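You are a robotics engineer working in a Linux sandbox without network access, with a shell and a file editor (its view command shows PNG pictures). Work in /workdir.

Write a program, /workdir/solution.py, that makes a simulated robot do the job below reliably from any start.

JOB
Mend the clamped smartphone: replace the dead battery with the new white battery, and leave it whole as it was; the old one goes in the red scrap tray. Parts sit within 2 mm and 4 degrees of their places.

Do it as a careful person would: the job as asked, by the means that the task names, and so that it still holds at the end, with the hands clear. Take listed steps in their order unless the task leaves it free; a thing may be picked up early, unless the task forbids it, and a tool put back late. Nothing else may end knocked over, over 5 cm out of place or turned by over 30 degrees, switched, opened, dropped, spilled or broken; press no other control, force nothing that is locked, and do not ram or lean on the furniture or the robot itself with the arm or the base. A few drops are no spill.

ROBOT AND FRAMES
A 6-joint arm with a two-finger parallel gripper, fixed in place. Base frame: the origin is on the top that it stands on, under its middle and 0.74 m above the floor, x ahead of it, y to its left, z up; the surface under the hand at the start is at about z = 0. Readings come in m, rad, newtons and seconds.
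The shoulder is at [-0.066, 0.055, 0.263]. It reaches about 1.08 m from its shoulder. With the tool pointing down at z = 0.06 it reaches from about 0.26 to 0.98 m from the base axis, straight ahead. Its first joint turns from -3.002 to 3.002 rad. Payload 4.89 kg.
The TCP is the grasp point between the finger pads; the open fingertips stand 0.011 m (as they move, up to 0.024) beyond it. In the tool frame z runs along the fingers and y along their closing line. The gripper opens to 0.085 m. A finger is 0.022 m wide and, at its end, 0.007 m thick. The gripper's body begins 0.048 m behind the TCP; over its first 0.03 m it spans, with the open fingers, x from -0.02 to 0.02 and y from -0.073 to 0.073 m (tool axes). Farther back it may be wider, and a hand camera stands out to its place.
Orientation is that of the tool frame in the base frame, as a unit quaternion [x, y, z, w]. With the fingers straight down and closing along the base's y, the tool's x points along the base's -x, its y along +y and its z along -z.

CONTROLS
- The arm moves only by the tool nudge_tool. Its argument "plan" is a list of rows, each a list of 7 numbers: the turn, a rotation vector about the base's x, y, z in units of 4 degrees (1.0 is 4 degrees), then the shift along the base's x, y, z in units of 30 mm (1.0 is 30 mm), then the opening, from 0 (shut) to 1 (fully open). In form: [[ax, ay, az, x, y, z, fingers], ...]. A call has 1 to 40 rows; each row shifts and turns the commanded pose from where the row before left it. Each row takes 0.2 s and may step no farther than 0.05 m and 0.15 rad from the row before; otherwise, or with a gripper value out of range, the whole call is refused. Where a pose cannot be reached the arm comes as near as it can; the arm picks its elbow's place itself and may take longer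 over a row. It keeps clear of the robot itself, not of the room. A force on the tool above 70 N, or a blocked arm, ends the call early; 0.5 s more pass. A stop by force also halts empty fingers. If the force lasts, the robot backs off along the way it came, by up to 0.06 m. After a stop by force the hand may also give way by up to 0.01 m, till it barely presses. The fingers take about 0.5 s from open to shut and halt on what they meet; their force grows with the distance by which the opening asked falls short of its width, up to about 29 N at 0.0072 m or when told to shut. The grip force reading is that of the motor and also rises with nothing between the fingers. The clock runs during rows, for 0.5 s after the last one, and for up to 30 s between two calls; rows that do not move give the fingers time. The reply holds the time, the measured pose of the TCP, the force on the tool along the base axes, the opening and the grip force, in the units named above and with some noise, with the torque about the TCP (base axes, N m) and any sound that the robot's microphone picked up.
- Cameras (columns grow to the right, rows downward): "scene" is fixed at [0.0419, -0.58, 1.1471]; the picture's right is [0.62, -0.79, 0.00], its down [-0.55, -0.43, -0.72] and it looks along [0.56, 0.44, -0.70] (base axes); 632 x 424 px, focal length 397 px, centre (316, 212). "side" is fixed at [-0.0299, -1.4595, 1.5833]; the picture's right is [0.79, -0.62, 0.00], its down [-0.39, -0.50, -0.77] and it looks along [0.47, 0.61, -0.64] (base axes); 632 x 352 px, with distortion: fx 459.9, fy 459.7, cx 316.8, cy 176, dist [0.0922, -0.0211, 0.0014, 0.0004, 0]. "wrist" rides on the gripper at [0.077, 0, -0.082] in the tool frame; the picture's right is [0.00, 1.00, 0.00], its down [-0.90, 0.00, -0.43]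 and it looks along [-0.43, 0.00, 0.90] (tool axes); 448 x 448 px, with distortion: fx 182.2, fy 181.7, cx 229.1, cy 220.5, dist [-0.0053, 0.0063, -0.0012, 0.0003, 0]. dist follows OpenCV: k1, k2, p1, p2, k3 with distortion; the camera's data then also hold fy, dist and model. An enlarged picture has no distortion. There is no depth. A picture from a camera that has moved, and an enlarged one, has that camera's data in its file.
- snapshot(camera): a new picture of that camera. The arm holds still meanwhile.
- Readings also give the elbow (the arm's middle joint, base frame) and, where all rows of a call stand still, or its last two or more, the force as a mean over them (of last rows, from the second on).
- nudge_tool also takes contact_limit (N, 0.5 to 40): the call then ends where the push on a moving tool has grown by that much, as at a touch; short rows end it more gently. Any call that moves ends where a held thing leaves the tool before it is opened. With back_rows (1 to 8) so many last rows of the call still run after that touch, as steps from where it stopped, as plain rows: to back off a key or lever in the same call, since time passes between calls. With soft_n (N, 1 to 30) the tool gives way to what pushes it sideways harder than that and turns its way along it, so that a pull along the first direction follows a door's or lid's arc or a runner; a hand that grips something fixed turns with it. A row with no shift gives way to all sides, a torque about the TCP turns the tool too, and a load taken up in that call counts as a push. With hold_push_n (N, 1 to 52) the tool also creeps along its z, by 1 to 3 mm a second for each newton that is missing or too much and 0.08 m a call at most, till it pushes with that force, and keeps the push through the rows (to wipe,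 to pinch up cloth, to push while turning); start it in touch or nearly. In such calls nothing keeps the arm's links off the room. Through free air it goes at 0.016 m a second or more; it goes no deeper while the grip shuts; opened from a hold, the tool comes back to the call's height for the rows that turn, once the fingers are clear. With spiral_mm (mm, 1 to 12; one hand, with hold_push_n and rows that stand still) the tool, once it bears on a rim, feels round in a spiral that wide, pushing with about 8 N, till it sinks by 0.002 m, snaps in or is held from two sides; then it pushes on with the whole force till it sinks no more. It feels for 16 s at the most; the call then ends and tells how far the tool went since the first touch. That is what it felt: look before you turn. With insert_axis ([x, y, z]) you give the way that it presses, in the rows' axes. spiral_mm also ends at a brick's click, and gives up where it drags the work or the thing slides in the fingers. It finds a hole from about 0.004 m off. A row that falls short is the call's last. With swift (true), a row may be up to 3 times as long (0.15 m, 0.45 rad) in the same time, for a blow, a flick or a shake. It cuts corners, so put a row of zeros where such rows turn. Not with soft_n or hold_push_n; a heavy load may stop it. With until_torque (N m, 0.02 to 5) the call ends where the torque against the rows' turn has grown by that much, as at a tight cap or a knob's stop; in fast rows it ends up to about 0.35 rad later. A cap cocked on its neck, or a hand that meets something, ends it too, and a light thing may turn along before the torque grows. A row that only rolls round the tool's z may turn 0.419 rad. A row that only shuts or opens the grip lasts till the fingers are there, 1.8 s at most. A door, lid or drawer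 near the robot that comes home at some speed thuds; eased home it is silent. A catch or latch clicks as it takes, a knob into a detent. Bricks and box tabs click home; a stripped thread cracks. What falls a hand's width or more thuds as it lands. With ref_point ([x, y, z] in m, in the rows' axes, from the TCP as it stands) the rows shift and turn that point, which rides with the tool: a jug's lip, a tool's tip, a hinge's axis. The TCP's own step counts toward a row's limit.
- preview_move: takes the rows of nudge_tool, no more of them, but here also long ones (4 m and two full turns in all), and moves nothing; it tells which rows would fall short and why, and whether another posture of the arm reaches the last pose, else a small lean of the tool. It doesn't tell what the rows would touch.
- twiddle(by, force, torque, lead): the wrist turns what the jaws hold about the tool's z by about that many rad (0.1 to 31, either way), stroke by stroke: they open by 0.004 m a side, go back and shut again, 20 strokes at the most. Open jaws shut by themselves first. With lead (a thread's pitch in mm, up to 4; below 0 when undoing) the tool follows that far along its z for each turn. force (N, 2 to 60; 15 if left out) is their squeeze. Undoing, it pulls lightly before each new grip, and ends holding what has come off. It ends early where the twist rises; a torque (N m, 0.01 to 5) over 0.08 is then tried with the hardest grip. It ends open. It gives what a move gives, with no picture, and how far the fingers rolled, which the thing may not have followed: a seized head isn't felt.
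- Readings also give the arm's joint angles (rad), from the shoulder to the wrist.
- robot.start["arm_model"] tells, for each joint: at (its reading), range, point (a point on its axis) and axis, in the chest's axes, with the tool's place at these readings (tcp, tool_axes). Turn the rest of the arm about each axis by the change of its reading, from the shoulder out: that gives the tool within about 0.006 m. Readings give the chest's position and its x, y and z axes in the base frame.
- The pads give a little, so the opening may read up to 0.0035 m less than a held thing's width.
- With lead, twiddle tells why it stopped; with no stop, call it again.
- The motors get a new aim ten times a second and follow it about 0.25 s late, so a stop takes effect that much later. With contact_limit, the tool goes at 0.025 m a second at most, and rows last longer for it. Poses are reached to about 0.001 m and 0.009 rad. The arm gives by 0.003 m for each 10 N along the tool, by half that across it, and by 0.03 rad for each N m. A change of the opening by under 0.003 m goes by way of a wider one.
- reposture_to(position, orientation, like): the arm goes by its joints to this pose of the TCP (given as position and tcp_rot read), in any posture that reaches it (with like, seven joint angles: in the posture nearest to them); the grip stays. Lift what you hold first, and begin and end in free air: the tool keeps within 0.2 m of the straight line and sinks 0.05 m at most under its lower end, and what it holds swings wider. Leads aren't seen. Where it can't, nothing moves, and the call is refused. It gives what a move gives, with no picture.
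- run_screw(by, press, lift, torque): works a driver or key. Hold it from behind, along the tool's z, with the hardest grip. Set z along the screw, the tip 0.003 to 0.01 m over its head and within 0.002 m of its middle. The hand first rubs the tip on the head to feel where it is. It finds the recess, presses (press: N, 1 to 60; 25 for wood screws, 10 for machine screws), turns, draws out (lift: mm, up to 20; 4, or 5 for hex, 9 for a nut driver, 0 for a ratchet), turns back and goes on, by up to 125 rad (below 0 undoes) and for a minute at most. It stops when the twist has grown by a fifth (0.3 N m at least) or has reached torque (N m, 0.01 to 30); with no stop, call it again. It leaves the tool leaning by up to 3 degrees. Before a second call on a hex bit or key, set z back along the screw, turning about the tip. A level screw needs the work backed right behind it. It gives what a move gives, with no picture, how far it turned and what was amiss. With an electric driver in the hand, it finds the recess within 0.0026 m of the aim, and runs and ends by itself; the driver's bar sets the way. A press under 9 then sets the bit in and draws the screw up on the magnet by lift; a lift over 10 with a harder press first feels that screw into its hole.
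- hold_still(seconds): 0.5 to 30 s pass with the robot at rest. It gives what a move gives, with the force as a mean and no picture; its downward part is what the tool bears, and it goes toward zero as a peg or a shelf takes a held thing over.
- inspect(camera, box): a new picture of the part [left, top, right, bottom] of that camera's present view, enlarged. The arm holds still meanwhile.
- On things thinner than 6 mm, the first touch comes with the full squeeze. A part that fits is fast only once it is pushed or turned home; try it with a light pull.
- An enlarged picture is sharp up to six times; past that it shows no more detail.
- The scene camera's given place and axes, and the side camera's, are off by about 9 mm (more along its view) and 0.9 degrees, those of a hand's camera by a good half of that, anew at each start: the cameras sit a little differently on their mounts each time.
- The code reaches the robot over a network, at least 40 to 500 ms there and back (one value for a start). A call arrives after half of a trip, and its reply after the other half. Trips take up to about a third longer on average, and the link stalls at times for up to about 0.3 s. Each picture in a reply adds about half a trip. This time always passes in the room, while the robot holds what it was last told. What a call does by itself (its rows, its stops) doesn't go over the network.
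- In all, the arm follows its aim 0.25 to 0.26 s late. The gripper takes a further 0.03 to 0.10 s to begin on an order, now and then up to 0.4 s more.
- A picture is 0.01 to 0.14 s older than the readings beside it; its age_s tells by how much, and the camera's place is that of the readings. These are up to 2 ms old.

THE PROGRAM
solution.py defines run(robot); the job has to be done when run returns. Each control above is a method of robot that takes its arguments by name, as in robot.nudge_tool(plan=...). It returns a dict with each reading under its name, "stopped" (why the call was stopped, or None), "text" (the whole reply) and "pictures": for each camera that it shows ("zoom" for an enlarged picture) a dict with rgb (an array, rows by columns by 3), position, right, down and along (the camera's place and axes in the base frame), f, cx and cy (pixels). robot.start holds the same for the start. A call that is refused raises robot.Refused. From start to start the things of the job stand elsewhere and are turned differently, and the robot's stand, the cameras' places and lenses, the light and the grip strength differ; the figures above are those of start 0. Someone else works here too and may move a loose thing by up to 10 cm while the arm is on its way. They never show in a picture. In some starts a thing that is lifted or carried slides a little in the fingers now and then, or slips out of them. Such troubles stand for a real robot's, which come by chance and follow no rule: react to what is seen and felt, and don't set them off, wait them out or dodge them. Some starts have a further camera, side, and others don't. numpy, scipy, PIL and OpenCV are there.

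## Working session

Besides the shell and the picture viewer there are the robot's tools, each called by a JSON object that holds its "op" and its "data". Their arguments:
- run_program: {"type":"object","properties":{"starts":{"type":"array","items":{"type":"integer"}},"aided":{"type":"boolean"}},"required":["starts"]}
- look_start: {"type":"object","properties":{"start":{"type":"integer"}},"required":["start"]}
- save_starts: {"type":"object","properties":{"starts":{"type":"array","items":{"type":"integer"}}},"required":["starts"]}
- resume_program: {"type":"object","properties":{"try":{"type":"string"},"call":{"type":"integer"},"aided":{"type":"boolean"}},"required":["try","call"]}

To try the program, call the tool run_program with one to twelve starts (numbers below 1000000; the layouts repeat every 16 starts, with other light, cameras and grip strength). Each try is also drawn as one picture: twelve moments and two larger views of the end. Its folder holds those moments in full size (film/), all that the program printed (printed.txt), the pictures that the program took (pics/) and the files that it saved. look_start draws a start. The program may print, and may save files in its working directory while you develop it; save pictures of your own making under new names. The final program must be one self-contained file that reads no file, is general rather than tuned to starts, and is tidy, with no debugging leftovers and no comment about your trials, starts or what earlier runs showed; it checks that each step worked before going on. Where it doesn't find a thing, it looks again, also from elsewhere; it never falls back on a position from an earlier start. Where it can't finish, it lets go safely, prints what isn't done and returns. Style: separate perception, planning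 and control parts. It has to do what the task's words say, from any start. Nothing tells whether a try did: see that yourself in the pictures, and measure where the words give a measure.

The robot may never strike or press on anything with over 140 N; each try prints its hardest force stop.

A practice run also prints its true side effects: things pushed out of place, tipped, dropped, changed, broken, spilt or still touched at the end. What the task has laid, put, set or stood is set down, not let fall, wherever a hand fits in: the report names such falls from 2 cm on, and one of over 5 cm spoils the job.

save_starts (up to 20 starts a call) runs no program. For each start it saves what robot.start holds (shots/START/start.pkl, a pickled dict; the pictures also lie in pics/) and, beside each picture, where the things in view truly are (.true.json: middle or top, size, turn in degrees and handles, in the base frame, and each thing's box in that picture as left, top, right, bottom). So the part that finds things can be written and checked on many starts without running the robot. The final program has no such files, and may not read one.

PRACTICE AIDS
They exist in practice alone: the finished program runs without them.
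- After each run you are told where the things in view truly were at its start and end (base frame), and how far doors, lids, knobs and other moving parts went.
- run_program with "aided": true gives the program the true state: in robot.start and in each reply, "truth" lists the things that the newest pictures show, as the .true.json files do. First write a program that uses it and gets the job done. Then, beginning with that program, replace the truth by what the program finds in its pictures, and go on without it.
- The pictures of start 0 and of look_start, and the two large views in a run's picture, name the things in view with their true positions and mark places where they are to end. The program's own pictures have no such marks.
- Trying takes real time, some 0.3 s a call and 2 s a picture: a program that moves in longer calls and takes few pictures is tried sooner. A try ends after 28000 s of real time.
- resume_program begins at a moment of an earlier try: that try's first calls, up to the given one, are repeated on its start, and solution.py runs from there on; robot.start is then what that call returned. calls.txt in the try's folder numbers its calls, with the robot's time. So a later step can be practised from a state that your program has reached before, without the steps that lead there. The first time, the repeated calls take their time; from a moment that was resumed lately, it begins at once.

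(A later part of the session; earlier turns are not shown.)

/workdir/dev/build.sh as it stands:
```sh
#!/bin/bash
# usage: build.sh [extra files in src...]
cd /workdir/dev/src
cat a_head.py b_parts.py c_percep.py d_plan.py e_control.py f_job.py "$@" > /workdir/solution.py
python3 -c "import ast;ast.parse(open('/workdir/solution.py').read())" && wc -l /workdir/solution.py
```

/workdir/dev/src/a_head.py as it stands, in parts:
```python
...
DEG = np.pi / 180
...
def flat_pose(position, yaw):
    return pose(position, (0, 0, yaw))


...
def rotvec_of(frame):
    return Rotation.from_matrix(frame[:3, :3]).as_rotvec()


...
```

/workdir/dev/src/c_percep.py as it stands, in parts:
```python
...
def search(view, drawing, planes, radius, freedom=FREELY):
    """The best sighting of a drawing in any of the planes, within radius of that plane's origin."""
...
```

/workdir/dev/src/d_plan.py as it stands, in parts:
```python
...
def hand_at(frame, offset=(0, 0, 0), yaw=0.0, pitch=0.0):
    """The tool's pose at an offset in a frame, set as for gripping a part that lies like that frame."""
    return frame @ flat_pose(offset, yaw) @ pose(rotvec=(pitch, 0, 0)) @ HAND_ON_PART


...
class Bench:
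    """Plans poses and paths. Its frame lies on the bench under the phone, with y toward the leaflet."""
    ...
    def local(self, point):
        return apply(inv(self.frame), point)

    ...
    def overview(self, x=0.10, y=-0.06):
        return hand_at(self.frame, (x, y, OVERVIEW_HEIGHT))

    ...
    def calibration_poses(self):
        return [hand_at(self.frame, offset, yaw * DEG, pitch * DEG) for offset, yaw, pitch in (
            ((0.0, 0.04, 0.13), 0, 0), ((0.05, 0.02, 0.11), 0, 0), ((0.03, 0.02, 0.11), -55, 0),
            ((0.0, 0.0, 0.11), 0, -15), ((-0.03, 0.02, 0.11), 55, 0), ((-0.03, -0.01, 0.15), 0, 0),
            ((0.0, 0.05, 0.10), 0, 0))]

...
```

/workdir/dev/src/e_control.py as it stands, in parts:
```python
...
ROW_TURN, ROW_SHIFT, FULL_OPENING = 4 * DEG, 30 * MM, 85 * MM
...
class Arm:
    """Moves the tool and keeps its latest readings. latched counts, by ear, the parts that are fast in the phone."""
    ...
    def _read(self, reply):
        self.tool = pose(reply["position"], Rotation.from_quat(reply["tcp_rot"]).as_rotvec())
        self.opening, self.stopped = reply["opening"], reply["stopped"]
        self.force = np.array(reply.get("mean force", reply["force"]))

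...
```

{"op": "run_program", "data": {"starts": [1,5], "aided": true}}

```text
start 1: the program ran to its end; ended at 321 s after 208 calls; force stops 0; side effects: none; picture: runs/021_start1/film.png
truly, at the start (base frame, m): white battery middle [0.555, 0.198, 0.017], turned 34.0 degrees; camera cover plate middle [0.404, 0.228, 0.032], turned 0.0 degrees; green back cover middle [0.404, 0.18, 0.036], turned 0.0 degrees; red scrap tray top [0.703, 0.288, 0.003], turned -2.0 degrees; leaflet middle [0.336, 0.409, 0.133], turned 8.0 degrees; amber tape roll middle [-0.016, 0.475, 0.01], turned 0.0 degrees
truly, at the end (base frame, m): white battery middle [0.404, 0.175, 0.028], turned 0.0 degrees; camera cover plate middle [0.404, 0.228, 0.032], turned 0.0 degrees; green back cover middle [0.404, 0.18, 0.036], turned 0.0 degrees; dead battery middle [0.703, 0.29, 0.007], turned -2.0 degrees; red scrap tray top [0.703, 0.288, 0.003], turned -2.0 degrees; battery rest middle [0.559, 0.193, 0.007], turned 34.0 degrees; red scrap tray middle [0.703, 0.288, 0.012], turned -2.0 degrees; leaflet middle [0.336, 0.409, 0.133], turned 8.0 degrees
.3 ff 0.1 F [-0.09 -0.19  1.52] z 54.1
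  locate camera cover plate t=268.4 call=172 cpu=8
    sight camera cover plate: v51 q 0.94 [-0.02 48.5  30.31] yaw -0.67 tilt [-1.27 -2.54] TRUE [0.404, 0.228, 0.032] 0.0 tilt 0
Done: fit the camera cover plate.
  locate back cover t=270.8 call=175 cpu=8
    sight back cover: v52 q 0.92 [ 118.12 -144.95    7.12] yaw 0.08 tilt [ 0.04 -0.01] TRUE [0.522, 0.035, 0.011] 0.0 tilt 0
  pick back cover t=273.4 call=177 cpu=9
    spots v53 [array([ 218., -140.]), array([286., -64.]), array([ 318., -160.])]
    sight back cover: v54 q 0.91 [ 118.17 -144.94    7.11] yaw 0.03 tilt [-0.04 -0.08] TRUE [0.522, 0.035, 0.011] 0.0 tilt 0
    feel short -0.8 lateral [ 0.63 -0.41] F [ 0.28 -0.24  0.25]
    fingers 22 -> 30.9 ff 20.6 F [ 0.35 -0.09  0.11] z 33.2
    sight back cover: v55 q 0.91 [ 118.66 -143.86   48.91] yaw 0.18 tilt [-0.22 -0.17] TRUE [0.522, 0.036, 0.053] 0.0 tilt 0
    held [-0.09 -0.44 -0.78] [ 0.36  0.28 -0.27]
  seat  t=291.7 call=186 cpu=9
    sight back cover: v56 q 0.90 [ 0.02 -1.91 48.57] yaw 0.22 tilt [ 0.28 -0.41] TRUE [0.404, 0.178, 0.053] 0.0 tilt 0
    held [-0.21 -0.46 -0.71] [ 0.32  0.01 -0.32]
    sight back cover: v57 q 0.90 [-0.12  1.06 39.15] yaw -0.20 tilt [-0.16  0.06] TRUE [0.404, 0.181, 0.043] 0.0 tilt 0
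    held [-0.11 -1.04 -0.46] [ 0.42  0.1  -0.4 ]
      [305.2] [-0.04 -8.85 58.2 ] yaw -0.56 tilt [ 0.08 -0.24] F [-1.1 -0.7 -3. ] T [-0.06, 0.08, 0.07] o 0.0309 ['snap'] stopped in row 8: the force on the tool changed by as much a
    feel short 2.9 lateral [-0.21 -0.07] F [-1.1 -0.7 -3. ]
    search v58 back cover n3 r0.02: q 0.84 [ 0.14 -0.36 32.19] yaw -0.13 tilt [-0.03 -0.18]
    sight back cover: v59 q 0.84 [ 0.14 -0.36 32.19] yaw -0.13 tilt [-0.03 -0.18] TRUE [0.404, 0.18, 0.036] 0.0 tilt 0
    held [-0.14 -0.42 -0.76] [ 0.17  0.1  -0.38]
    fingers 41 -> 41.1 ff 0.1 F [-0.08 -0.01 -0.57] z 59.1
  locate back cover t=310.3 call=200 cpu=9
    sight back cover: v60 q 0.93 [ 0.02 -0.   31.93] yaw -0.16 tilt [-0.15 -0.19] TRUE [0.404, 0.18, 0.036] 0.0 tilt 0
Done: fit the back cover.
  locate scrap tray t=313.5 call=203 cpu=9
    sight scrap tray: v61 q 1.00 [299.39 108.7   23.5 ] yaw -1.97 tilt [0. 0.] TRUE [0.703, 0.288, 0.012] -2.0 tilt 0
  locate dead battery t=316.5 call=205 cpu=10
    sight dead battery: v62 q 0.99 [298.31 104.64   8.02] yaw -1.99 tilt [ 0.12 -0.59] TRUE [0.703, 0.29, 0.007] -2.0 tilt 0
Done: leave the dead battery in the scrap tray.
  withdraw  t=318.1 call=207 cpu=10

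start 5: the program ran to its end; ended at 67 s after 55 calls; force stops 0; side effects: none; picture: runs/021_start5/film.png
truly, at the start (base frame, m): white battery middle [0.198, -0.42, 0.017], turned -75.0 degrees; camera cover plate middle [0.228, -0.254, 0.032], turned -90.0 degrees; green back cover middle [0.18, -0.254, 0.036], turned -90.0 degrees; red scrap tray top [0.184, -0.56, 0.003], turned -88.0 degrees; red scrap tray middle [0.184, -0.56, 0.012], turned -88.0 degrees; leaflet middle [0.417, -0.296, 0.133], turned -95.0 degrees; battery rest middle [0.192, -0.422, 0.007], turned -75.0 degrees; steel tweezers middle [0.455, -0.674, 0.002], turned -70.0 degrees
truly, at the end (base frame, m): white battery middle [0.198, -0.42, 0.017], turned -75.0 degrees; camera cover plate middle [0.228, -0.254, 0.032], turned -90.0 degrees; green back cover middle [0.18, -0.254, 0.036], turned -90.0 degrees; red scrap tray top [0.184, -0.56, 0.003], turned -88.0 degrees; battery rest middle [0.192, -0.422, 0.007], turned -75.0 degrees; red scrap tray middle [0.184, -0.56, 0.012], turned -88.0 degrees; leaflet middle [0.417, -0.296, 0.133], turned -95.0 degrees
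 v9 q 0.91 [-9.01 -2.18 30.69] yaw -0.13 tilt [-0.26 -0.59] TRUE [0.18, -0.254, 0.036] -90.0 tilt 0
    sight back cover: v10 q 0.94 [-0.63  0.42 32.59] yaw -0.22 tilt [ 0.16 -0.53] TRUE [0.18, -0.254, 0.036] -90.0 tilt 0
Finding the phone: a pose was out of reach.
    search v11 back cover n1 r0.06: q 0.44 [-1.81 16.1  67.05] yaw -0.32 tilt [0. 0.]
    search v12 back cover n1 r0.06: q 0.31 [210.25 257.3   32.91] yaw -11.77 tilt [0. 0.]
    search v13 back cover n1 r0.06: q 0.28 [-104.52  356.83   37.1 ] yaw 175.80 tilt [0. 0.]
    search v14 back cover n1 r0.06: q 0.89 [ 1.41  3.13 31.86] yaw -0.25 tilt [0. 0.]
    search v15 back cover n1 r0.1: q 0.67 [-0.68 -4.01 34.77] yaw 0.22 tilt [0. 0.]
    sight back cover: v16 q 0.92 [-1.54  1.37 30.53] yaw -0.12 tilt [ 0.1  -0.53] TRUE [0.18, -0.254, 0.036] -90.0 tilt 0
    sight back cover: v17 q 0.91 [-1.48  1.2  30.83] yaw -0.12 tilt [ 0.51 -0.45] TRUE [0.18, -0.254, 0.036] -90.0 tilt 0
    sight back cover: v18 q 0.91 [-9.69 -1.27 30.6 ] yaw -0.08 tilt [-0.25 -0.58] TRUE [0.18, -0.254, 0.036] -90.0 tilt 0
    sight back cover: v19 q 0.95 [-1.21  1.36 32.79] yaw -0.20 tilt [ 0.1 -0.5] TRUE [0.18, -0.254, 0.036] -90.0 tilt 0
Finding the phone: a pose was out of reach.
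    search v20 back cover n1 r0.06: q 0.45 [-2.53 17.07 67.01] yaw -0.31 tilt [0. 0.]
    search v21 back cover n1 r0.06: q 0.31 [209.14 257.31  33.62] yaw -11.73 tilt [0. 0.]
    search v22 back cover n1 r0.06: q 0.28 [-105.29  358.87   36.32] yaw 175.84 tilt [0. 0.]
    search v23 back cover n1 r0.06: q 0.89 [ 0.22  3.02 32.36] yaw -0.24 tilt [0. 0.]
    search v24 back cover n1 r0.1: q 0.66 [-0.09 -3.2  34.69] yaw 0.28 tilt [0. 0.]
    sight back cover: v25 q 0.93 [-1.66  1.12 30.78] yaw -0.18 tilt [ 0.11 -0.56] TRUE [0.18, -0.254, 0.036] -90.0 tilt 0
    sight back cover: v26 q 0.91 [-1.43  1.54 30.86] yaw -0.15 tilt [ 0.47 -0.46] TRUE [0.18, -0.254, 0.036] -90.0 tilt 0
    sight back cover: v27 q 0.90 [-9.82 -1.13 30.46] yaw -0.12 tilt [-0.25 -0.56] TRUE [0.18, -0.254, 0.036] -90.0 tilt 0
    sight back cover: v28 q 0.95 [-1.45  1.42 32.6 ] yaw -0.22 tilt [ 0.15 -0.51] TRUE [0.18, -0.254, 0.036] -90.0 tilt 0
Finding the phone: a pose was out of reach.
Stopped: the phone could not be measured. Not done: take off the back cover; take off the camera cover plate; put the dead battery in the scrap tray; fit the new battery; fit the camera cover plate; fit the back cover; leave the dead battery in the scrap tray.
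  withdraw  t=64.2 call=54 cpu=8
```

```bash
cd /workdir; head -20 runs/021_start5/printed.txt | cut -c1-220; head -30 runs/021_start5/calls.txt; cat runs/021_start1/printed.txt | grep -v "sight\|held\|search" | cut -c1-200
```

```text
PICTURE REPLY ['stopped', 'text', 'taken', 'truth', 'pictures'] taken
PICTURE REPLY ['stopped', 'text', '4.51 times; it has an f, cx and cy of its own', 'truth', 'pictures'] 4.51 times; it has an f, cx and cy of its own
    search v1 back cover n1 r0.06: q 0.45 [ 191.75 -259.95   65.01] yaw -90.37 tilt [0. 0.]
    search v2 back cover n1 r0.06: q 0.37 [ 488.29 -326.16   29.62] yaw -117.11 tilt [0. 0.]
    search v3 back cover n1 r0.06: q 0.31 [ 430.16 -471.61   33.01] yaw -101.81 tilt [0. 0.]
    search v4 back cover n1 r0.06: q 0.26 [ 519.45 -197.     23.19] yaw 66.23 tilt [0. 0.]
    search v5 back cover n1 r0.06: q 0.83 [ 175.51 -259.37   31.27] yaw -89.94 tilt [0. 0.]
    search v6 back cover n1 r0.1: q 0.73 [ 1.34 -2.61 33.14] yaw -0.08 tilt [0. 0.]
    sight back cover: v7 q 0.91 [-1.    0.37 30.51] yaw -0.18 tilt [ 0.1  -0.56] TRUE [0.18, -0.254, 0.036] -90.0 tilt 0
    sight back cover: v8 q 0.90 [-0.56  0.67 31.06] yaw -0.15 tilt [ 0.46 -0.44] TRUE [0.18, -0.254, 0.036] -90.0 tilt 0
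    sight back cover: v9 q 0.91 [-9.01 -2.18 30.69] yaw -0.13 tilt [-0.26 -0.59] TRUE [0.18, -0.254, 0.036] -90.0 tilt 0
    sight back cover: v10 q 0.94 [-0.63  0.42 32.59] yaw -0.22 tilt [ 0.16 -0.53] TRUE [0.18, -0.254, 0.036] -90.0 tilt 0
Finding the phone: a pose was out of reach.
    search v11 back cover n1 r0.06: q 0.44 [-1.81 16.1  67.05] yaw -0.32 tilt [0. 0.]
    search v12 back cover n1 r0.06: q 0.31 [210.25 257.3   32.91] yaw -11.77 tilt [0. 0.]
    search v13 back cover n1 r0.06: q 0.28 [-104.52  356.83   37.1 ] yaw 175.80 tilt [0. 0.]
    search v14 back cover n1 r0.06: q 0.89 [ 1.41  3.13 31.86] yaw -0.25 tilt [0. 0.]
    search v15 back cover n1 r0.1: q 0.67 [-0.68 -4.01 34.77] yaw 0.22 tilt [0. 0.]
    sight back cover: v16 q 0.92 [-1.54  1.37 30.53] yaw -0.12 tilt [ 0.1  -0.53] TRUE [0.18, -0.254, 0.036] -90.0 tilt 0
    sight back cover: v17 q 0.91 [-1.48  1.2  30.83] yaw -0.12 tilt [ 0.51 -0.45] TRUE [0.18, -0.254, 0.036] -90.0 tilt 0
1 0.2 s snapshot
2 0.5 s inspect
3 1.3 s inspect
4 1.9 s inspect
5 2.6 s inspect
6 3.1 s snapshot
7 3.5 s inspect
8 5.0 s nudge_tool
9 6.9 s nudge_tool
10 8.8 s nudge_tool
11 9.0 s inspect
12 12.0 s nudge_tool
13 12.2 s inspect
14 14.2 s nudge_tool
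15 14.4 s inspect
16 17.9 s nudge_tool
17 18.1 s inspect
18 21.6 s nudge_tool
19 21.8 s inspect
20 23.7 s nudge_tool
21 23.9 s snapshot
22 24.2 s inspect
23 24.9 s inspect
24 25.6 s inspect
25 26.3 s snapshot
26 26.6 s inspect
27 29.2 s nudge_tool
28 29.4 s inspect
29 32.4 s nudge_tool
30 32.6 s inspect
PICTURE REPLY ['stopped', 'text', 'taken', 'truth', 'pictures'] taken
PICTURE REPLY ['stopped', 'text', '4.24 times; it has an f, cx and cy of its own', 'truth', 'pictures'] 4.24 times; it has an f, cx and cy of its own
  calib 7 mount [ -1.9   -0.52 -15.6 ] [ 0.32  0.55 -0.17] phone [404.15 180.05  32.  ] -0.09 misfit 0.095 TRUE [0.404, 0.18, 0.036] 0.0 tilt 0
  locate back cover t=29.2 call=20 cpu=2
  pick back cover t=31.0 call=22 cpu=2
    spots v11 [array([ 118., -144.]), array([ 218., -140.]), array([286., -64.])]
    feel short 0.2 lateral [-0.07 -0.1 ] F [-0.03 -0.05 -0.26]
    fingers 22 -> 30.8 ff 20.5 F [-0.09 -0.08  0.23] z 59.3
      [51.6] [ 0.16 -8.55 75.4 ] yaw 0.09 tilt [0.16 0.  ] F [-0.14 -0.13 -0.13] T [0.0, 0.01, 0.0] o 0.0308 ['pop'] 
  park  t=51.6 call=34 cpu=3
      [63.4] [ 117.89 -152.87   34.3 ] yaw 0.09 tilt [0.57 0.24] F [0.4 0.1 0.7] T [-0.01, -0.03, 0.02] o 0.0308  stopped in row 31: the force on the tool changed by as much 
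    feel short 4.3 lateral [1.22 0.13] F [0.4 0.1 0.7]
    fingers 41 -> 41.2 ff 0.0 F [ 0.14  0.05 -0.01] z 34.3
  locate back cover t=67.8 call=41 cpu=3
Done: take off the back cover.
  locate camera cover plate t=70.7 call=44 cpu=3
  pick camera cover plate t=73.3 call=46 cpu=3
    spots v17 [array([  -2., -144.]), array([214., -88.]), array([ -42., -236.])]
    feel short -0.6 lateral [-0.    0.63] F [-0.08 -0.09  0.03]
      [94.4] [-18.53  49.32  55.6 ] yaw 0.25 tilt [-0.16  0.16] F [-0.05  0.12  0.79] T [0.02, 0.01, 0.01] o 0.015 ['pop'] 
    fingers 6 -> 15.0 ff 15.1 F [-0.05  0.12  0.79] z 55.6
  park  t=96.2 call=61 cpu=3
      [107.8] [ -19.73 -142.39   27.  ] yaw -0.07 tilt [-0.41  0.08] F [-0.3  0.3  0.8] T [-0.03, -0.03, -0.03] o 0.015  stopped in row 31: the force on the tool changed by as much 
    feel short 4.2 lateral [-0.42 -0.48] F [-0.3  0.3  0.8]
    fingers 25 -> 25.4 ff 0.0 F [-0.03 -0.08  0.06] z 27.0
  locate camera cover plate t=112.2 call=68 cpu=3
Done: take off the camera cover plate.
  locate scrap tray t=114.9 call=71 cpu=3
  locate dead battery t=120.7 call=75 cpu=4
  pick dead battery t=124.0 call=77 cpu=4
    spots v26 [array([ -38., -224.]), array([ 210., -104.]), array([278., -28.])]
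    feel short -0.9 lateral [ 0.25 -1.78] F [0.15 0.26 0.3 ]
      [141.0] [  0.77 -10.85  45.4 ] yaw -0.07 tilt [ 0.49 -0.16] F [-2.69  0.16  2.72] T [0.01, 0.0, 0.04] o 0.0555 ['pop'] 
    fingers 46 -> 55.5 ff 17.3 F [-2.69  0.16  2.72] z 45.4
  scrap  t=143.1 call=89 cpu=5
      [156.1] [298.68 104.22  24.3 ] yaw -2.02 tilt [ 0.49 -0.01] F [-0.9 -0.6  1. ] T [0.01, 0.0, 0.01] o 0.0555  stopped in row 31: the force on the tool changed by as much 
    feel short 4.6 lateral [-1.1   0.37] F [-0.9 -0.6  1. ]
    fingers 65 -> 65.8 ff 0.0 F [ 0.17 -0.12 -0.1 ] z 24.2
  locate scrap tray t=160.5 call=97 cpu=5
  locate dead battery t=163.1 call=100 cpu=5
Done: put the dead battery in the scrap tray.
  locate new battery t=164.7 call=102 cpu=5
  pick new battery t=171.8 call=106 cpu=7
    spots v35 [array([ -38., -224.]), array([ 210., -104.]), array([278., -28.])]
    feel short -0.5 lateral [1.02 0.63] F [ 0.36 -0.3  -0.2 ]
    fingers 46 -> 55.5 ff 16.7 F [-0.26 -0.19  0.29] z 34.1
  seat  t=194.4 call=120 cpu=8
      [206.9] [  0.07 -11.35  46.  ] yaw -0.40 tilt [-0.97  0.33] F [ 0.2 -0.2  2. ] T [0.05, 0.01, 0.01] o 0.0555  stopped in row 9: the force on the tool changed by as much a
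    feel short 4.0 lateral [-0.32 -0.5 ] F [ 0.2 -0.2  2. ]
      [208.4] [ -0.43 -10.95  45.7 ] yaw -0.07 tilt [-0.89  0.24] F [ 1.17 -1.72  2.79] T [0.03, 0.04, 0.0] o 0.0555 ['snap'] 
      [209.8] [ -0.43 -11.05  45.7 ] yaw -0.07 tilt [-0.81  0.32] F [ 0.11 -0.7   3.2 ] T [-0.01, 0.03, 0.0] o 0.0555 ['pop'] 
    fingers 65 -> 65.7 ff 0.0 F [0.06 0.01 0.32] z 46.0
  press new battery t=215.2 call=136 cpu=8
      [221.0] [ -0.53 -11.25  54.3 ] yaw 0.01 tilt [0.4  0.08] F [-0.1  0.1  0.4] T [-0.01, -0.02, -0.04] o 0.0031 ['snap'] stopped in row 18: the force on the tool changed by as much 
    feel short 3.2 lateral [0.35 0.53] F [-0.1  0.1  0.4]
  locate new battery t=222.8 call=140 cpu=8
Done: fit the new battery.
  locate camera cover plate t=225.8 call=143 cpu=8
  pick camera cover plate t=228.0 call=145 cpu=8
    spots v45 [array([  -2., -212.]), array([214., -88.]), array([282., -12.])]
    feel short -1.1 lateral [-0.43  0.16] F [ 0.29 -0.06  0.07]
    fingers 6 -> 14.7 ff 15.1 F [-0.08 -0.2   2.5 ] z 26.1
  seat  t=246.5 call=155 cpu=8
      [260.8] [-18.23  50.52  55.6 ] yaw -0.31 tilt [-0.49 -0.48] F [-0.4  0.   1.6] T [0.0, -0.03, -0.04] o 0.0147  stopped in row 6: the force on the tool changed by as much a
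    feel short 3.8 lateral [-0.28  0.07] F [-0.4  0.   1.6]
      [263.7] [-18.43  50.32  55.  ] yaw -0.31 tilt [-0.49 -0.48] F [-0.39  0.16  1.05] T [0.01, -0.05, -0.02] o 0.0147 ['snap'] 
    fingers 25 -> 25.3 ff 0.1 F [-0.09 -0.19  1.52] z 54.1
  locate camera cover plate t=268.4 call=172 cpu=8
Done: fit the camera cover plate.
  locate back cover t=270.8 call=175 cpu=8
  pick back cover t=273.4 call=177 cpu=9
    spots v53 [array([ 218., -140.]), array([286., -64.]), array([ 318., -160.])]
    feel short -0.8 lateral [ 0.63 -0.41] F [ 0.28 -0.24  0.25]
    fingers 22 -> 30.9 ff 20.6 F [ 0.35 -0.09  0.11] z 33.2
  seat  t=291.7 call=186 cpu=9
      [305.2] [-0.04 -8.85 58.2 ] yaw -0.56 tilt [ 0.08 -0.24] F [-1.1 -0.7 -3. ] T [-0.06, 0.08, 0.07] o 0.0309 ['snap'] stopped in row 8: the force on the tool changed by as much a
    feel short 2.9 lateral [-0.21 -0.07] F [-1.1 -0.7 -3. ]
    fingers 41 -> 41.1 ff 0.1 F [-0.08 -0.01 -0.57] z 59.1
  locate back cover t=310.3 call=200 cpu=9
Done: fit the back cover.
  locate scrap tray t=313.5 call=203 cpu=9
  locate dead battery t=316.5 call=205 cpu=10
Done: leave the dead battery in the scrap tray.
  withdraw  t=318.1 call=207 cpu=10
```

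View /workdir/runs/021_start5/film.png

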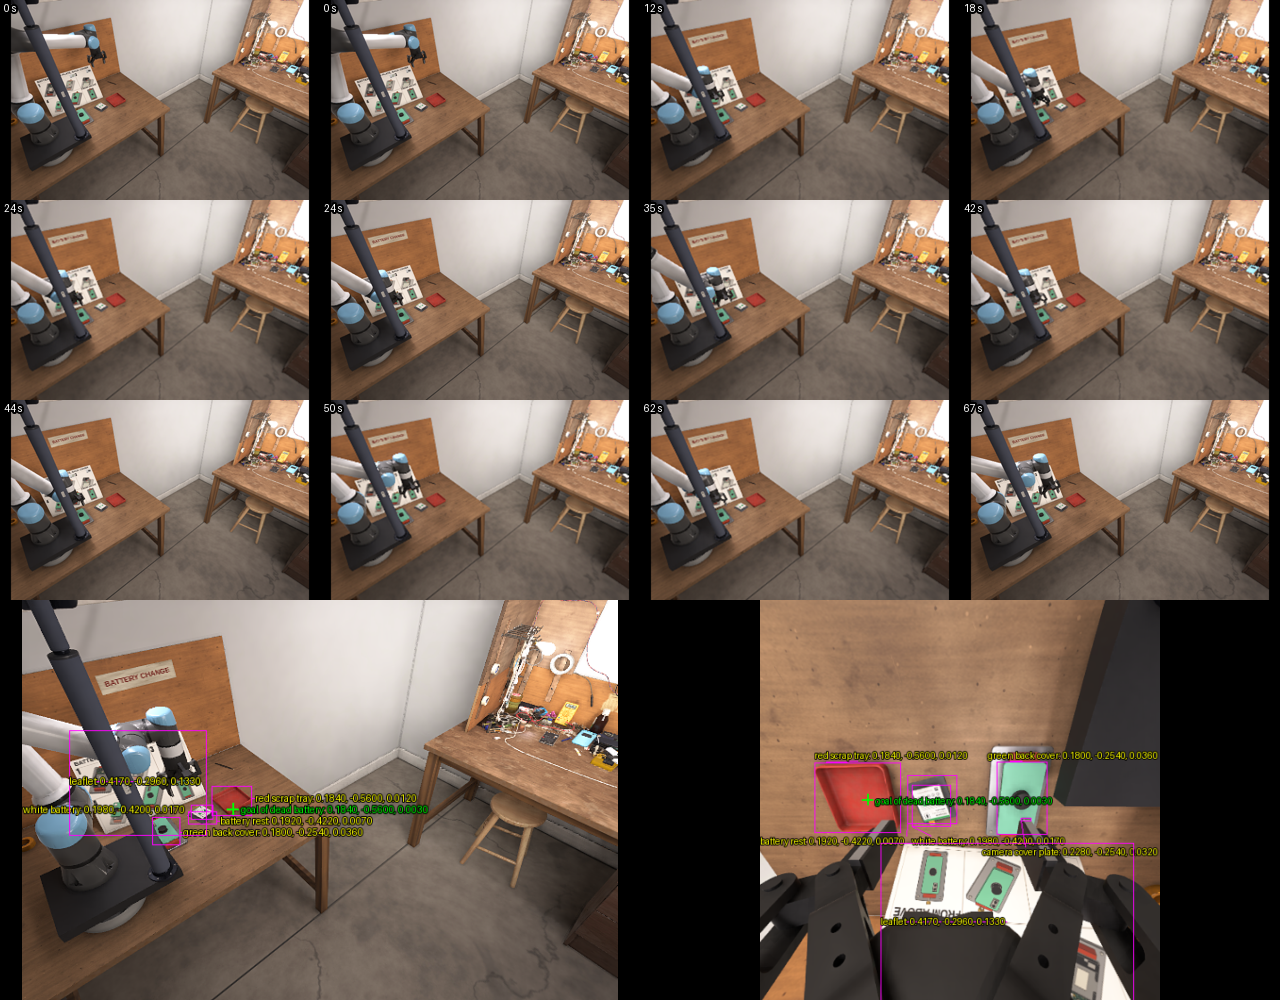

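```bash
cd /workdir/dev/src && cat > x2.py <<'EOF'
def run(robot):
    arm=Arm(robot)
    b=Bench(flat_pose((0.180,-0.254,0.032),-90*DEG))
    def prev(T,name):
        row=[*(rotvec_of(T@inv(arm.tool))/ROW_TURN),*((T[:3,3]-arm.tool[:3,3])/ROW_SHIFT),1.0]
        print(name,robot.preview_move(plan=[[float(v) for v in row]])['text'])
    for i,T in enumerate(b.calibration_poses()): prev(T,i)
    for x in (-0.03,0,0.03):
        for y in (-0.05,0,0.05):
            for z in (0.05,0.1): prev(hand_at(b.frame,(x,y,z)),(x,y,z))
    for x in (-0.01,0.01):
        for yaw in (55,40): prev(hand_at(b.frame,(x,0.02,0.12),yaw*DEG),(x,yaw))
    for x,y in ((0.0,0.0),(0.2,-0.15),(0.38,0),(0.1,-0.06)): prev(b.overview(x,y),('ov',x,y))
EOF
/workdir/dev/build.sh x2.py
```

```text
1113 /workdir/solution.py
```

{"op": "resume_program", "data": {"try": "021_start5", "call": 12, "aided": true}}

```text
start 5: the program ran to its end; ended at 19 s after 33 calls; force stops 0; side effects: none; picture: runs/022_start5/film.png
truly, at the start (base frame, m): white battery middle [0.198, -0.42, 0.017], turned -75.0 degrees; camera cover plate middle [0.228, -0.254, 0.032], turned -90.0 degrees; green back cover middle [0.18, -0.254, 0.036], turned -90.0 degrees; red scrap tray top [0.184, -0.56, 0.003], turned -88.0 degrees; red scrap tray middle [0.184, -0.56, 0.012], turned -88.0 degrees; leaflet middle [0.417, -0.296, 0.133], turned -95.0 degrees; battery rest middle [0.192, -0.422, 0.007], turned -75.0 degrees; steel tweezers middle [0.455, -0.674, 0.002], turned -70.0 degrees
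truly, at the end (base frame, m): white battery middle [0.198, -0.42, 0.017], turned -75.0 degrees; camera cover plate middle [0.228, -0.254, 0.032], turned -90.0 degrees; green back cover middle [0.18, -0.254, 0.036], turned -90.0 degrees; red scrap tray top [0.184, -0.56, 0.003], turned -88.0 degrees; leaflet middle [0.417, -0.296, 0.133], turned -95.0 degrees; battery rest middle [0.192, -0.422, 0.007], turned -75.0 degrees; red scrap tray middle [0.184, -0.56, 0.012], turned -88.0 degrees
0 every row is in reach
1 every row is in reach
2 every row is in reach
3 every row is in reach
4 every row is in reach
5 every row is in reach
6 every row is in reach
(-0.03, -0.05, 0.05) would fall short: row 1 (row 1: the arm would meet the robot's body; short by 0.063 m and 0.0 rad; no clear posture reaches the last pose from here)
(-0.03, -0.05, 0.1) would fall short: row 1 (row 1: the arm would meet the robot's body; short by 0.038 m and 0.0 rad; no clear posture reaches the last pose from here; it does with the tool turned by [0.524, 0.0, 0.0] rad about the base axes)
(-0.03, 0, 0.05) would fall short: row 1 (row 1: the arm would meet the robot's body; short by 0.034 m and 0.0 rad; no clear posture reaches the last pose from here; it does with the tool turned by [-0.262, 0.0, 0.0] rad about the base axes)
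(-0.03, 0, 0.1) would fall short: row 1 (row 1: the arm would meet the robot's body; short by 0.01 m and 0.0 rad; no clear posture reaches the last pose from here; it does with the tool turned by [-0.262, 0.0, 0.0] rad about the base axes)
(-0.03, 0.05, 0.05) every row is in reach
(-0.03, 0.05, 0.1) every row is in reach
(0, -0.05, 0.05) would fall short: row 1 (row 1: the arm would meet the robot's body; short by 0.046 m and 0.0 rad; no clear posture reaches the last pose from here)
(0, -0.05, 0.1) would fall short: row 1 (row 1: the arm would meet the robot's body; short by 0.035 m and 0.0 rad; no clear posture reaches the last pose from here; it does with the tool turned by [0.524, 0.0, 0.0] rad about the base axes)
(0, 0, 0.05) every row is in reach
(0, 0, 0.1) every row is in reach
(0, 0.05, 0.05) every row is in reach
(0, 0.05, 0.1) every row is in reach
(0.03, -0.05, 0.05) would fall short: row 1 (row 1: the arm would meet the robot's body; short by 0.035 m and 0.0 rad; no clear posture reaches the last pose from here; it does with the tool turned by [0.192, 0.192, 0.0] rad about the base axes)
(0.03, -0.05, 0.1) every row is in reach
(0.03, 0, 0.05) every row is in reach
(0.03, 0, 0.1) every row is in reach
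(0.03, 0.05, 0.05) every row is in reach
(0.03, 0.05, 0.1) every row is in reach
(-0.01, 55) every row is in reach
(-0.01, 40) every row is in reach
(0.01, 55) every row is in reach
(0.01, 40) every row is in reach
('ov', 0.0, 0.0) every row is in reach
('ov', 0.2, -0.15) every row is in reach
('ov', 0.38, 0) every row is in reach
('ov', 0.1, -0.06) every row is in reach
```

```bash
cd /workdir/dev/src && cat > x2.py <<'EOF'
def run(robot):
    arm=Arm(robot)
    b=Bench(flat_pose((0.180,-0.254,0.032),-90*DEG))
    def prev(*Ts):
        rows=[];cur=arm.tool
        for T in Ts:
            rows.append([float(v) for v in [*(rotvec_of(T@inv(cur))/ROW_TURN),*((T[:3,3]-cur[:3,3])/ROW_SHIFT),0.6]]);cur=T
        t=robot.preview_move(plan=rows)['text']
        m=re.search(r'short by ([\d.]+)',t)
        return ' ok ' if 'every' in t else f'{float(m.group(1))*1000:3.0f}'+('b' if 'body' in t else '?')
    for yaw in (0,180,-30,30):
      for z in (0.025,0.046,0.07,0.10):
        print('yaw',yaw,'z',z)
        for y in (0.01,-0.011,-0.02,-0.035,-0.06):
            print('  ',y,[prev(hand_at(b.frame,(0.05,0.02,0.11),yaw*DEG/2),hand_at(b.frame,(0.05,0.02,0.11),yaw*DEG),hand_at(b.frame,(x,y,z),yaw*DEG)) for x in (-0.02,-0.01,0,0.02,0.05)])
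        if yaw in(-30,30) and z>0.04: break
EOF
/workdir/dev/build.sh x2.py
```

```text
1116 /workdir/solution.py
```

{"op": "resume_program", "data": {"try": "021_start5", "call": 12, "aided": true}}

```text
start 5: the program ran to its end; ended at 73 s after 300 calls; force stops 0; side effects: none; picture: runs/023_start5/film.png
truly, at the start (base frame, m): white battery middle [0.198, -0.42, 0.017], turned -75.0 degrees; camera cover plate middle [0.228, -0.254, 0.032], turned -90.0 degrees; green back cover middle [0.18, -0.254, 0.036], turned -90.0 degrees; red scrap tray top [0.184, -0.56, 0.003], turned -88.0 degrees; red scrap tray middle [0.184, -0.56, 0.012], turned -88.0 degrees; leaflet middle [0.417, -0.296, 0.133], turned -95.0 degrees; battery rest middle [0.192, -0.422, 0.007], turned -75.0 degrees; steel tweezers middle [0.455, -0.674, 0.002], turned -70.0 degrees
truly, at the end (base frame, m): white battery middle [0.198, -0.42, 0.017], turned -75.0 degrees; camera cover plate middle [0.228, -0.254, 0.032], turned -90.0 degrees; green back cover middle [0.18, -0.254, 0.036], turned -90.0 degrees; red scrap tray top [0.184, -0.56, 0.003], turned -88.0 degrees; leaflet middle [0.417, -0.296, 0.133], turned -95.0 degrees; battery rest middle [0.192, -0.422, 0.007], turned -75.0 degrees; red scrap tray middle [0.184, -0.56, 0.012], turned -88.0 degrees
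k ']
   -0.035 [' 29b', ' 27b', ' 21b', '  8b', ' ok ']
   -0.06 [' 53b', ' 49b', ' 40b', ' 10b', ' ok ']
yaw 0 z 0.1
   0.01 [' ok ', ' ok ', ' ok ', ' ok ', ' ok ']
   -0.011 ['  6b', ' ok ', ' ok ', ' ok ', ' ok ']
   -0.02 [' 10b', ' ok ', ' ok ', ' ok ', ' ok ']
   -0.035 [' 26b', ' 24b', ' 18b', ' ok ', ' ok ']
   -0.06 [' 50b', ' 44b', ' 33b', ' ok ', ' ok ']
yaw 180 z 0.025
   0.01 ['  2?', '  2?', '  2?', '  2?', '  2?']
   -0.011 ['  2?', '  2?', '  2?', '  2?', '  2?']
   -0.02 ['  2?', '  2?', '  2?', '  2?', '  2?']
   -0.035 ['  2?', '  2?', '  2?', '  2?', '  2?']
   -0.06 ['  2?', '  2?', '  2?', '  2?', '  2?']
yaw 180 z 0.046
   0.01 ['  2?', '  2?', '  2?', '  2?', '  2?']
   -0.011 ['  2?', '  2?', '  2?', '  2?', '  2?']
   -0.02 ['  2?', '  2?', '  2?', '  2?', '  2?']
   -0.035 ['  2?', '  2?', '  2?', '  2?', '  2?']
   -0.06 ['  2?', '  2?', '  2?', '  2?', '  2?']
yaw 180 z 0.07
   0.01 ['  2?', '  2?', '  2?', '  2?', '  2?']
   -0.011 ['  2?', '  2?', '  2?', '  2?', '  2?']
   -0.02 ['  2?', '  2?', '  2?', '  2?', '  2?']
   -0.035 ['  2?', '  2?', '  2?', '  2?', '  2?']
   -0.06 ['  2?', '  2?', '  2?', '  2?', '  2?']
yaw 180 z 0.1
   0.01 ['  2?', '  2?', '  2?', '  2?', '  2?']
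   -0.011 ['  2?', '  2?', '  2?', '  2?', '  2?']
   -0.02 ['  2?', '  2?', '  2?', '  2?', '  2?']
   -0.035 ['  2?', '  2?', '  2?', '  2?', '  2?']
   -0.06 ['  2?', '  2?', '  2?', '  2?', '  2?']
yaw -30 z 0.025
   0.01 [' 21b', '  9b', ' ok ', ' ok ', ' ok ']
   -0.011 [' 31b', ' 21b', '  9b', ' ok ', ' ok ']
   -0.02 [' 35b', ' 25b', ' 13b', ' ok ', ' ok ']
   -0.035 [' 41b', ' 32b', ' 21b', ' ok ', ' ok ']
   -0.06 [' 53b', ' 44b', ' 33b', ' 14b', ' ok ']
yaw -30 z 0.046
   0.01 [' 14b', '  4b', ' ok ', ' ok ', ' ok ']
   -0.011 [' 22b', ' 13b', '  4b', ' ok ', ' ok ']
   -0.02 [' 26b', ' 17b', '  7b', ' ok ', ' ok ']
   -0.035 [' 32b', ' 23b', ' 14b', ' ok ', ' ok ']
   -0.06 [' 44b', ' 35b', ' 24b', ' 14b', ' ok ']
yaw 30 z 0.025
   0.01 [' 57b', ' 51b', ' 42b', '  9b', ' ok ']
   -0.011 [' 62b', ' 57b', ' 52b', ' 31b', ' ok ']
   -0.02 [' 65b', ' 59b', ' 55b', ' 39b', ' ok ']
   -0.035 [' 69b', ' 64b', ' 59b', ' 45b', ' ok ']
   -0.06 [' 78b', ' 73b', ' 68b', ' 53b', ' ok ']
yaw 30 z 0.046
   0.01 [' 36b', ' 33b', ' 28b', '  7b', ' ok ']
   -0.011 [' 45b', ' 39b', ' 34b', ' 23b', ' ok ']
   -0.02 [' 47b', ' 42b', ' 37b', ' 27b', ' ok ']
   -0.035 [' 53b', ' 48b', ' 42b', ' 31b', ' ok ']
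   -0.06 [' 64b', ' 53b', ' 48b', ' 36b', ' ok ']
```

```bash
cd /workdir; head -24 runs/023_start5/printed.txt; ls runs/021_start5/film; sed -n 1,40p dev/kin.py; ls shots/5/pics shots/14/pics shots/8/pics
```

```text
yaw 0 z 0.025
   0.01 [' 22b', '  9b', ' ok ', ' ok ', ' ok ']
   -0.011 [' 31b', ' 21b', ' 10b', ' ok ', ' ok ']
   -0.02 [' 34b', ' 25b', ' 15b', '  8b', ' ok ']
   -0.035 [' 41b', ' 40b', ' 38b', ' 35b', ' ok ']
   -0.06 [' 71b', ' 67b', ' 65b', ' 59b', ' ok ']
yaw 0 z 0.046
   0.01 [' 14b', ' ok ', ' ok ', ' ok ', ' ok ']
   -0.011 [' 22b', ' 13b', '  4b', ' ok ', ' ok ']
   -0.02 [' 26b', ' 17b', '  7b', '  6b', ' ok ']
   -0.035 [' 37b', ' 35b', ' 31b', ' 28b', ' ok ']
   -0.06 [' 58b', ' 54b', ' 50b', ' 40b', ' ok ']
yaw 0 z 0.07
   0.01 ['  5b', ' ok ', ' ok ', ' ok ', ' ok ']
   -0.011 [' 15b', '  6b', ' ok ', ' ok ', ' ok ']
   -0.02 [' 18b', ' 10b', '  5b', ' ok ', ' ok ']
   -0.035 [' 29b', ' 27b', ' 21b', '  8b', ' ok ']
   -0.06 [' 53b', ' 49b', ' 40b', ' 10b', ' ok ']
yaw 0 z 0.1
   0.01 [' ok ', ' ok ', ' ok ', ' ok ', ' ok ']
   -0.011 ['  6b', ' ok ', ' ok ', ' ok ', ' ok ']
   -0.02 [' 10b', ' ok ', ' ok ', ' ok ', ' ok ']
   -0.035 [' 26b', ' 24b', ' 18b', ' ok ', ' ok ']
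   -0.06 [' 50b', ' 44b', ' 33b', ' ok ', ' ok ']
00_0s.png
01_0s.png
02_12s.png
03_18s.png
04_24s.png
05_24s.png
06_35s.png
07_42s.png
08_44s.png
09_50s.png
10_62s.png
11_67s.png
import numpy as np, pickle
from scipy.spatial.transform import Rotation as Rot
from scipy.optimize import least_squares
class Kin:
    def __init__(s,start):
        m=start['arm_model']; s.at=np.array(m['at']); s.pt=np.array(m['point'])+np.array(start['chest position']); s.ax=np.array(m['axis']); s.tcp=np.array(m['tcp'])+np.array(start['chest position']); s.R=np.array(m['tool_axes']).T
    def fk(s,q):
        R=np.eye(3); t=np.zeros(3); pts=[]
        for i in range(7):
            pts.append(R@s.pt[i]+t)
            if i==1: R1,t1=None,None
            Ri=Rot.from_rotvec(s.ax[i]*(q[i]-s.at[i])).as_matrix()
            t=t+R@(s.pt[i]-Ri@s.pt[i]); R=R@Ri
            if i==1:
                e=s.pt[3]+s.ax[1]*((s.pt[1]-s.pt[3])@s.ax[1]); top=R@e+t
        return R@s.tcp+t,R@s.R,np.array(pts),top
    def ik(s,p,R,q0):
        def f(q):
            a,b,_,_=s.fk(q); return np.r_[a-p,0.3*Rot.from_matrix(b@R.T).as_rotvec(),q[2]]
        return least_squares(f,q0).x
def ray(P,u,v): 
    d=np.array(P['right'])*(u-P['cx'])/P['f']+np.array(P['down'])*(v-P['cy'])/P['f']+np.array(P['along']); return np.array(P['position']),d
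def hit(P,u,v,z): o,d=ray(P,u,v); return o+d*(z-o[2])/d[2]
def proj(P,X):
    X=np.atleast_2d(X)-np.array(P['position']); z=X@np.array(P['along'])
    return np.c_[X@np.array(P['right'])/z*P['f']+P['cx'],X@np.array(P['down'])/z*P['f']+P['cy']]
shots/14/pics:
000_scene.json
000_scene.png
000_scene.true.json
000_side.json
000_side.png
000_side.true.json
000_wrist.json
000_wrist.png
000_wrist.true.json

shots/5/pics:
000_scene.json
000_scene.png
000_scene.true.json
000_side.json
000_side.png
000_side.true.json
000_wrist.json
000_wrist.png
000_wrist.true.json

shots/8/pics:
000_scene.json
000_scene.png
000_scene.true.json
000_side.json
000_side.png
000_side.true.json
000_wrist.json
000_wrist.png
000_wrist.true.json
```

```bash
cd /workdir/dev/src && cat > x2.py <<'EOF'
def run(robot):
    arm=Arm(robot)
    b=Bench(flat_pose((0.180,-0.254,0.032),-90*DEG))
    def prev(*Ts,full=False):
        rows=[];cur=arm.tool
        for T in Ts:
            rows.append([float(v) for v in [*(rotvec_of(T@inv(cur))/ROW_TURN),*((T[:3,3]-cur[:3,3])/ROW_SHIFT),0.6]]);cur=T
        r=robot.preview_move(plan=rows); t=r['text']
        if full: return r
        m=re.search(r'short by ([\d.]+)',t)
        return ' ok ' if 'every' in t else f'{float(m.group(1))*1000:3.0f}'+('b' if 'body' in t else '?')
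    c=b.calibration_poses()
    print(prev(c[3],c[4],full=True)); print(prev(c[3],full=True))
    print(prev(hand_at(b.frame,(0,0,0.07)),hand_at(b.frame,(0.118,-0.144,0.07)),full=True))
    print(prev(hand_at(b.frame,(0,0,0.07)),hand_at(b.frame,(0.106,-0.055,0.07)),hand_at(b.frame,(0.118,-0.144,0.07)),full=True))
    for p in (4,0,-3,-6,-9,-15):
        print('pitch',p,[prev(hand_at(b.frame,(x,y,z),0,p*DEG)) for x,y,z in ((0,-0.011,0.046),(0,-0.011,0.04),(-0.005,-0.011,0.043),(-0.01,-0.011,0.046),(-0.02,-0.011,0.046),(0,-0.02,0.046),(0,-0.035,0.046),(-0.018,0.05,0.055),(-0.03,0.05,0.055))])
    print(prev(hand_at(b.frame,(0.05,0.02,0.11),90*DEG),full=True))
    print(prev(hand_at(b.frame,(0.05,0.02,0.11),-90*DEG),hand_at(b.frame,(0.05,0.02,0.11),-179*DEG),hand_at(b.frame,(0,-0.011,0.046),-179*DEG),full=True))
    # real move
    for T in (hand_at(b.frame,(0.0,0.02,0.11)),hand_at(b.frame,(0.0,-0.011,0.10)),hand_at(b.frame,(-0.03,-0.03,0.10)),hand_at(b.frame,(0.03,0.02,0.11))):
        row=[float(v) for v in [*(rotvec_of(T@inv(arm.tool))/ROW_TURN/5),*((T[:3,3]-arm.tool[:3,3])/ROW_SHIFT/5),1]]
        r=robot.nudge_tool(plan=[row]*5+[[0]*6+[1]]*2); arm._read(r); print(b.local(arm.tool[:3,3]),rotvec_of(arm.tool@inv(T))/DEG,{k:v for k,v in r.items() if k not in('truth','pictures','text') and 'chest' not in k})
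EOF
/workdir/dev/build.sh x2.py
```

```text
1123 /workdir/solution.py
```

{"op": "resume_program", "data": {"try": "021_start5", "call": 12, "aided": true}}

```text
start 5: the program ran to its end; ended at 32 s after 64 calls; force stops 0; side effects: none; picture: runs/024_start5/film.png
truly, at the start (base frame, m): white battery middle [0.198, -0.42, 0.017], turned -75.0 degrees; camera cover plate middle [0.228, -0.254, 0.032], turned -90.0 degrees; green back cover middle [0.18, -0.254, 0.036], turned -90.0 degrees; red scrap tray top [0.184, -0.56, 0.003], turned -88.0 degrees; red scrap tray middle [0.184, -0.56, 0.012], turned -88.0 degrees; leaflet middle [0.417, -0.296, 0.133], turned -95.0 degrees; battery rest middle [0.192, -0.422, 0.007], turned -75.0 degrees; steel tweezers middle [0.455, -0.674, 0.002], turned -70.0 degrees
truly, at the end (base frame, m): white battery middle [0.198, -0.42, 0.017], turned -75.0 degrees; camera cover plate middle [0.228, -0.254, 0.032], turned -90.0 degrees; green back cover middle [0.18, -0.254, 0.036], turned -90.0 degrees; red scrap tray top [0.184, -0.56, 0.003], turned -88.0 degrees; battery rest middle [0.192, -0.422, 0.007], turned -75.0 degrees; leaflet middle [0.417, -0.296, 0.133], turned -95.0 degrees; red scrap tray middle [0.184, -0.56, 0.012], turned -88.0 degrees
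.254, 0.036], 'size': [0.072, 0.148, 0.022], 'yaw': -90.0, 'tilt': 0, 'foot_top_z': [0.025, 0.047]}, {'name': 'red scrap tray', 'top': [0.184, -0.56, 0.003], 'size': [0.108, 0.124], 'yaw': -88.0}, {'name': 'leaflet', 'centre': [0.417, -0.296, 0.133], 'size': [0.42, 0.193, 0.265], 'yaw': -95.0, 'tilt': 0, 'foot_top_z': [0.0, 0.265]}, {'name': 'battery rest', 'centre': [0.192, -0.422, 0.007], 'size': [0.074, 0.094, 0.014], 'yaw': -75.0, 'tilt': 0, 'foot_top_z': [0.0, 0.014]}, {'name': 'red scrap tray', 'centre': [0.184, -0.56, 0.012], 'size': [0.125, 0.14, 0.024], 'yaw': -88.0, 'tilt': 0, 'foot_top_z': [0.0, 0.024]}], 'pictures': {}}
[0.0005 0.0206 0.1109] [0. 0. 0.] {'stopped': None, 'time_s': 26.2, 'position': [0.2006, -0.2545, 0.1109], 'tcp_rot': [0.0, 1.0, 0.0, 0.0], 'force': [0.1, 0.3, -0.1], 'mean force': [-0.13, -0.06, -0.22], 'ft_torque': [-0.05, -0.04, -0.01], 'opening': 0.0855, 'finger_force': 0.0, 'joint angles': [-1.545, -0.119, 0.0, 2.7, 2.581, 1.571, -1.545], 'elbow': [0.065, 0.0514, 0.6849], "joints allow a turn about the tool's z of": [4.538, -1.396]}
[ 0.0005 -0.0112  0.0992] [0. 0. 0.] {'stopped': None, 'time_s': 28.3, 'position': [0.1688, -0.2545, 0.0992], 'tcp_rot': [0.0, 1.0, 0.0, 0.0], 'force': [0.4, -0.2, 1.2], 'mean force': [-0.33, -0.08, -0.02], 'ft_torque': [-0.03, -0.01, 0.0], 'opening': 0.0855, 'finger_force': 0.0, 'joint angles': [-1.672, -0.106, 0.0, 2.749, 2.644, 1.571, -1.672], 'elbow': [0.0693, 0.0444, 0.6885], "joints allow a turn about the tool's z of": [2.094, 0.0]}
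[-0.0081 -0.0167  0.0998] [0. 0. 0.] {'stopped': None, 'time_s': 29.4, 'position': [0.1633, -0.2459, 0.0998], 'tcp_rot': [0.0, 1.0, 0.0, 0.0], 'force': [-0.7, -0.5, 0.3], 'ft_torque': [0.03, 0.05, 0.02], 'opening': 0.0855, 'finger_force': 0.1, 'joint angles': [-1.7, -0.147, 0.0, 2.775, 2.63, 1.571, -1.7], 'elbow': [0.0768, 0.061, 0.6838], 'out of reach, approached as far as the arm can': "row 2 (row 2: the arm would meet the robot's body; short by 0.004 m and 0.0 rad)", "joints allow a turn about the tool's z of": [1.92, 0.0]}
[0.0296 0.0205 0.1094] [0. 0. 0.] {'stopped': None, 'time_s': 31.5, 'position': [0.2005, -0.2836, 0.1094], 'tcp_rot': [0.0, 1.0, 0.0, 0.0], 'force': [-0.4, -1.0, 0.4], 'mean force': [0.76, 0.15, -0.52], 'ft_torque': [0.04, -0.02, 0.03], 'opening': 0.0855, 'finger_force': 0.1, 'joint angles': [-1.548, -0.035, 0.0, 2.637, 2.601, 1.571, -1.548], 'elbow': [0.0701, 0.0182, 0.6873], "joints allow a turn about the tool's z of": [4.538, -1.396]}
```

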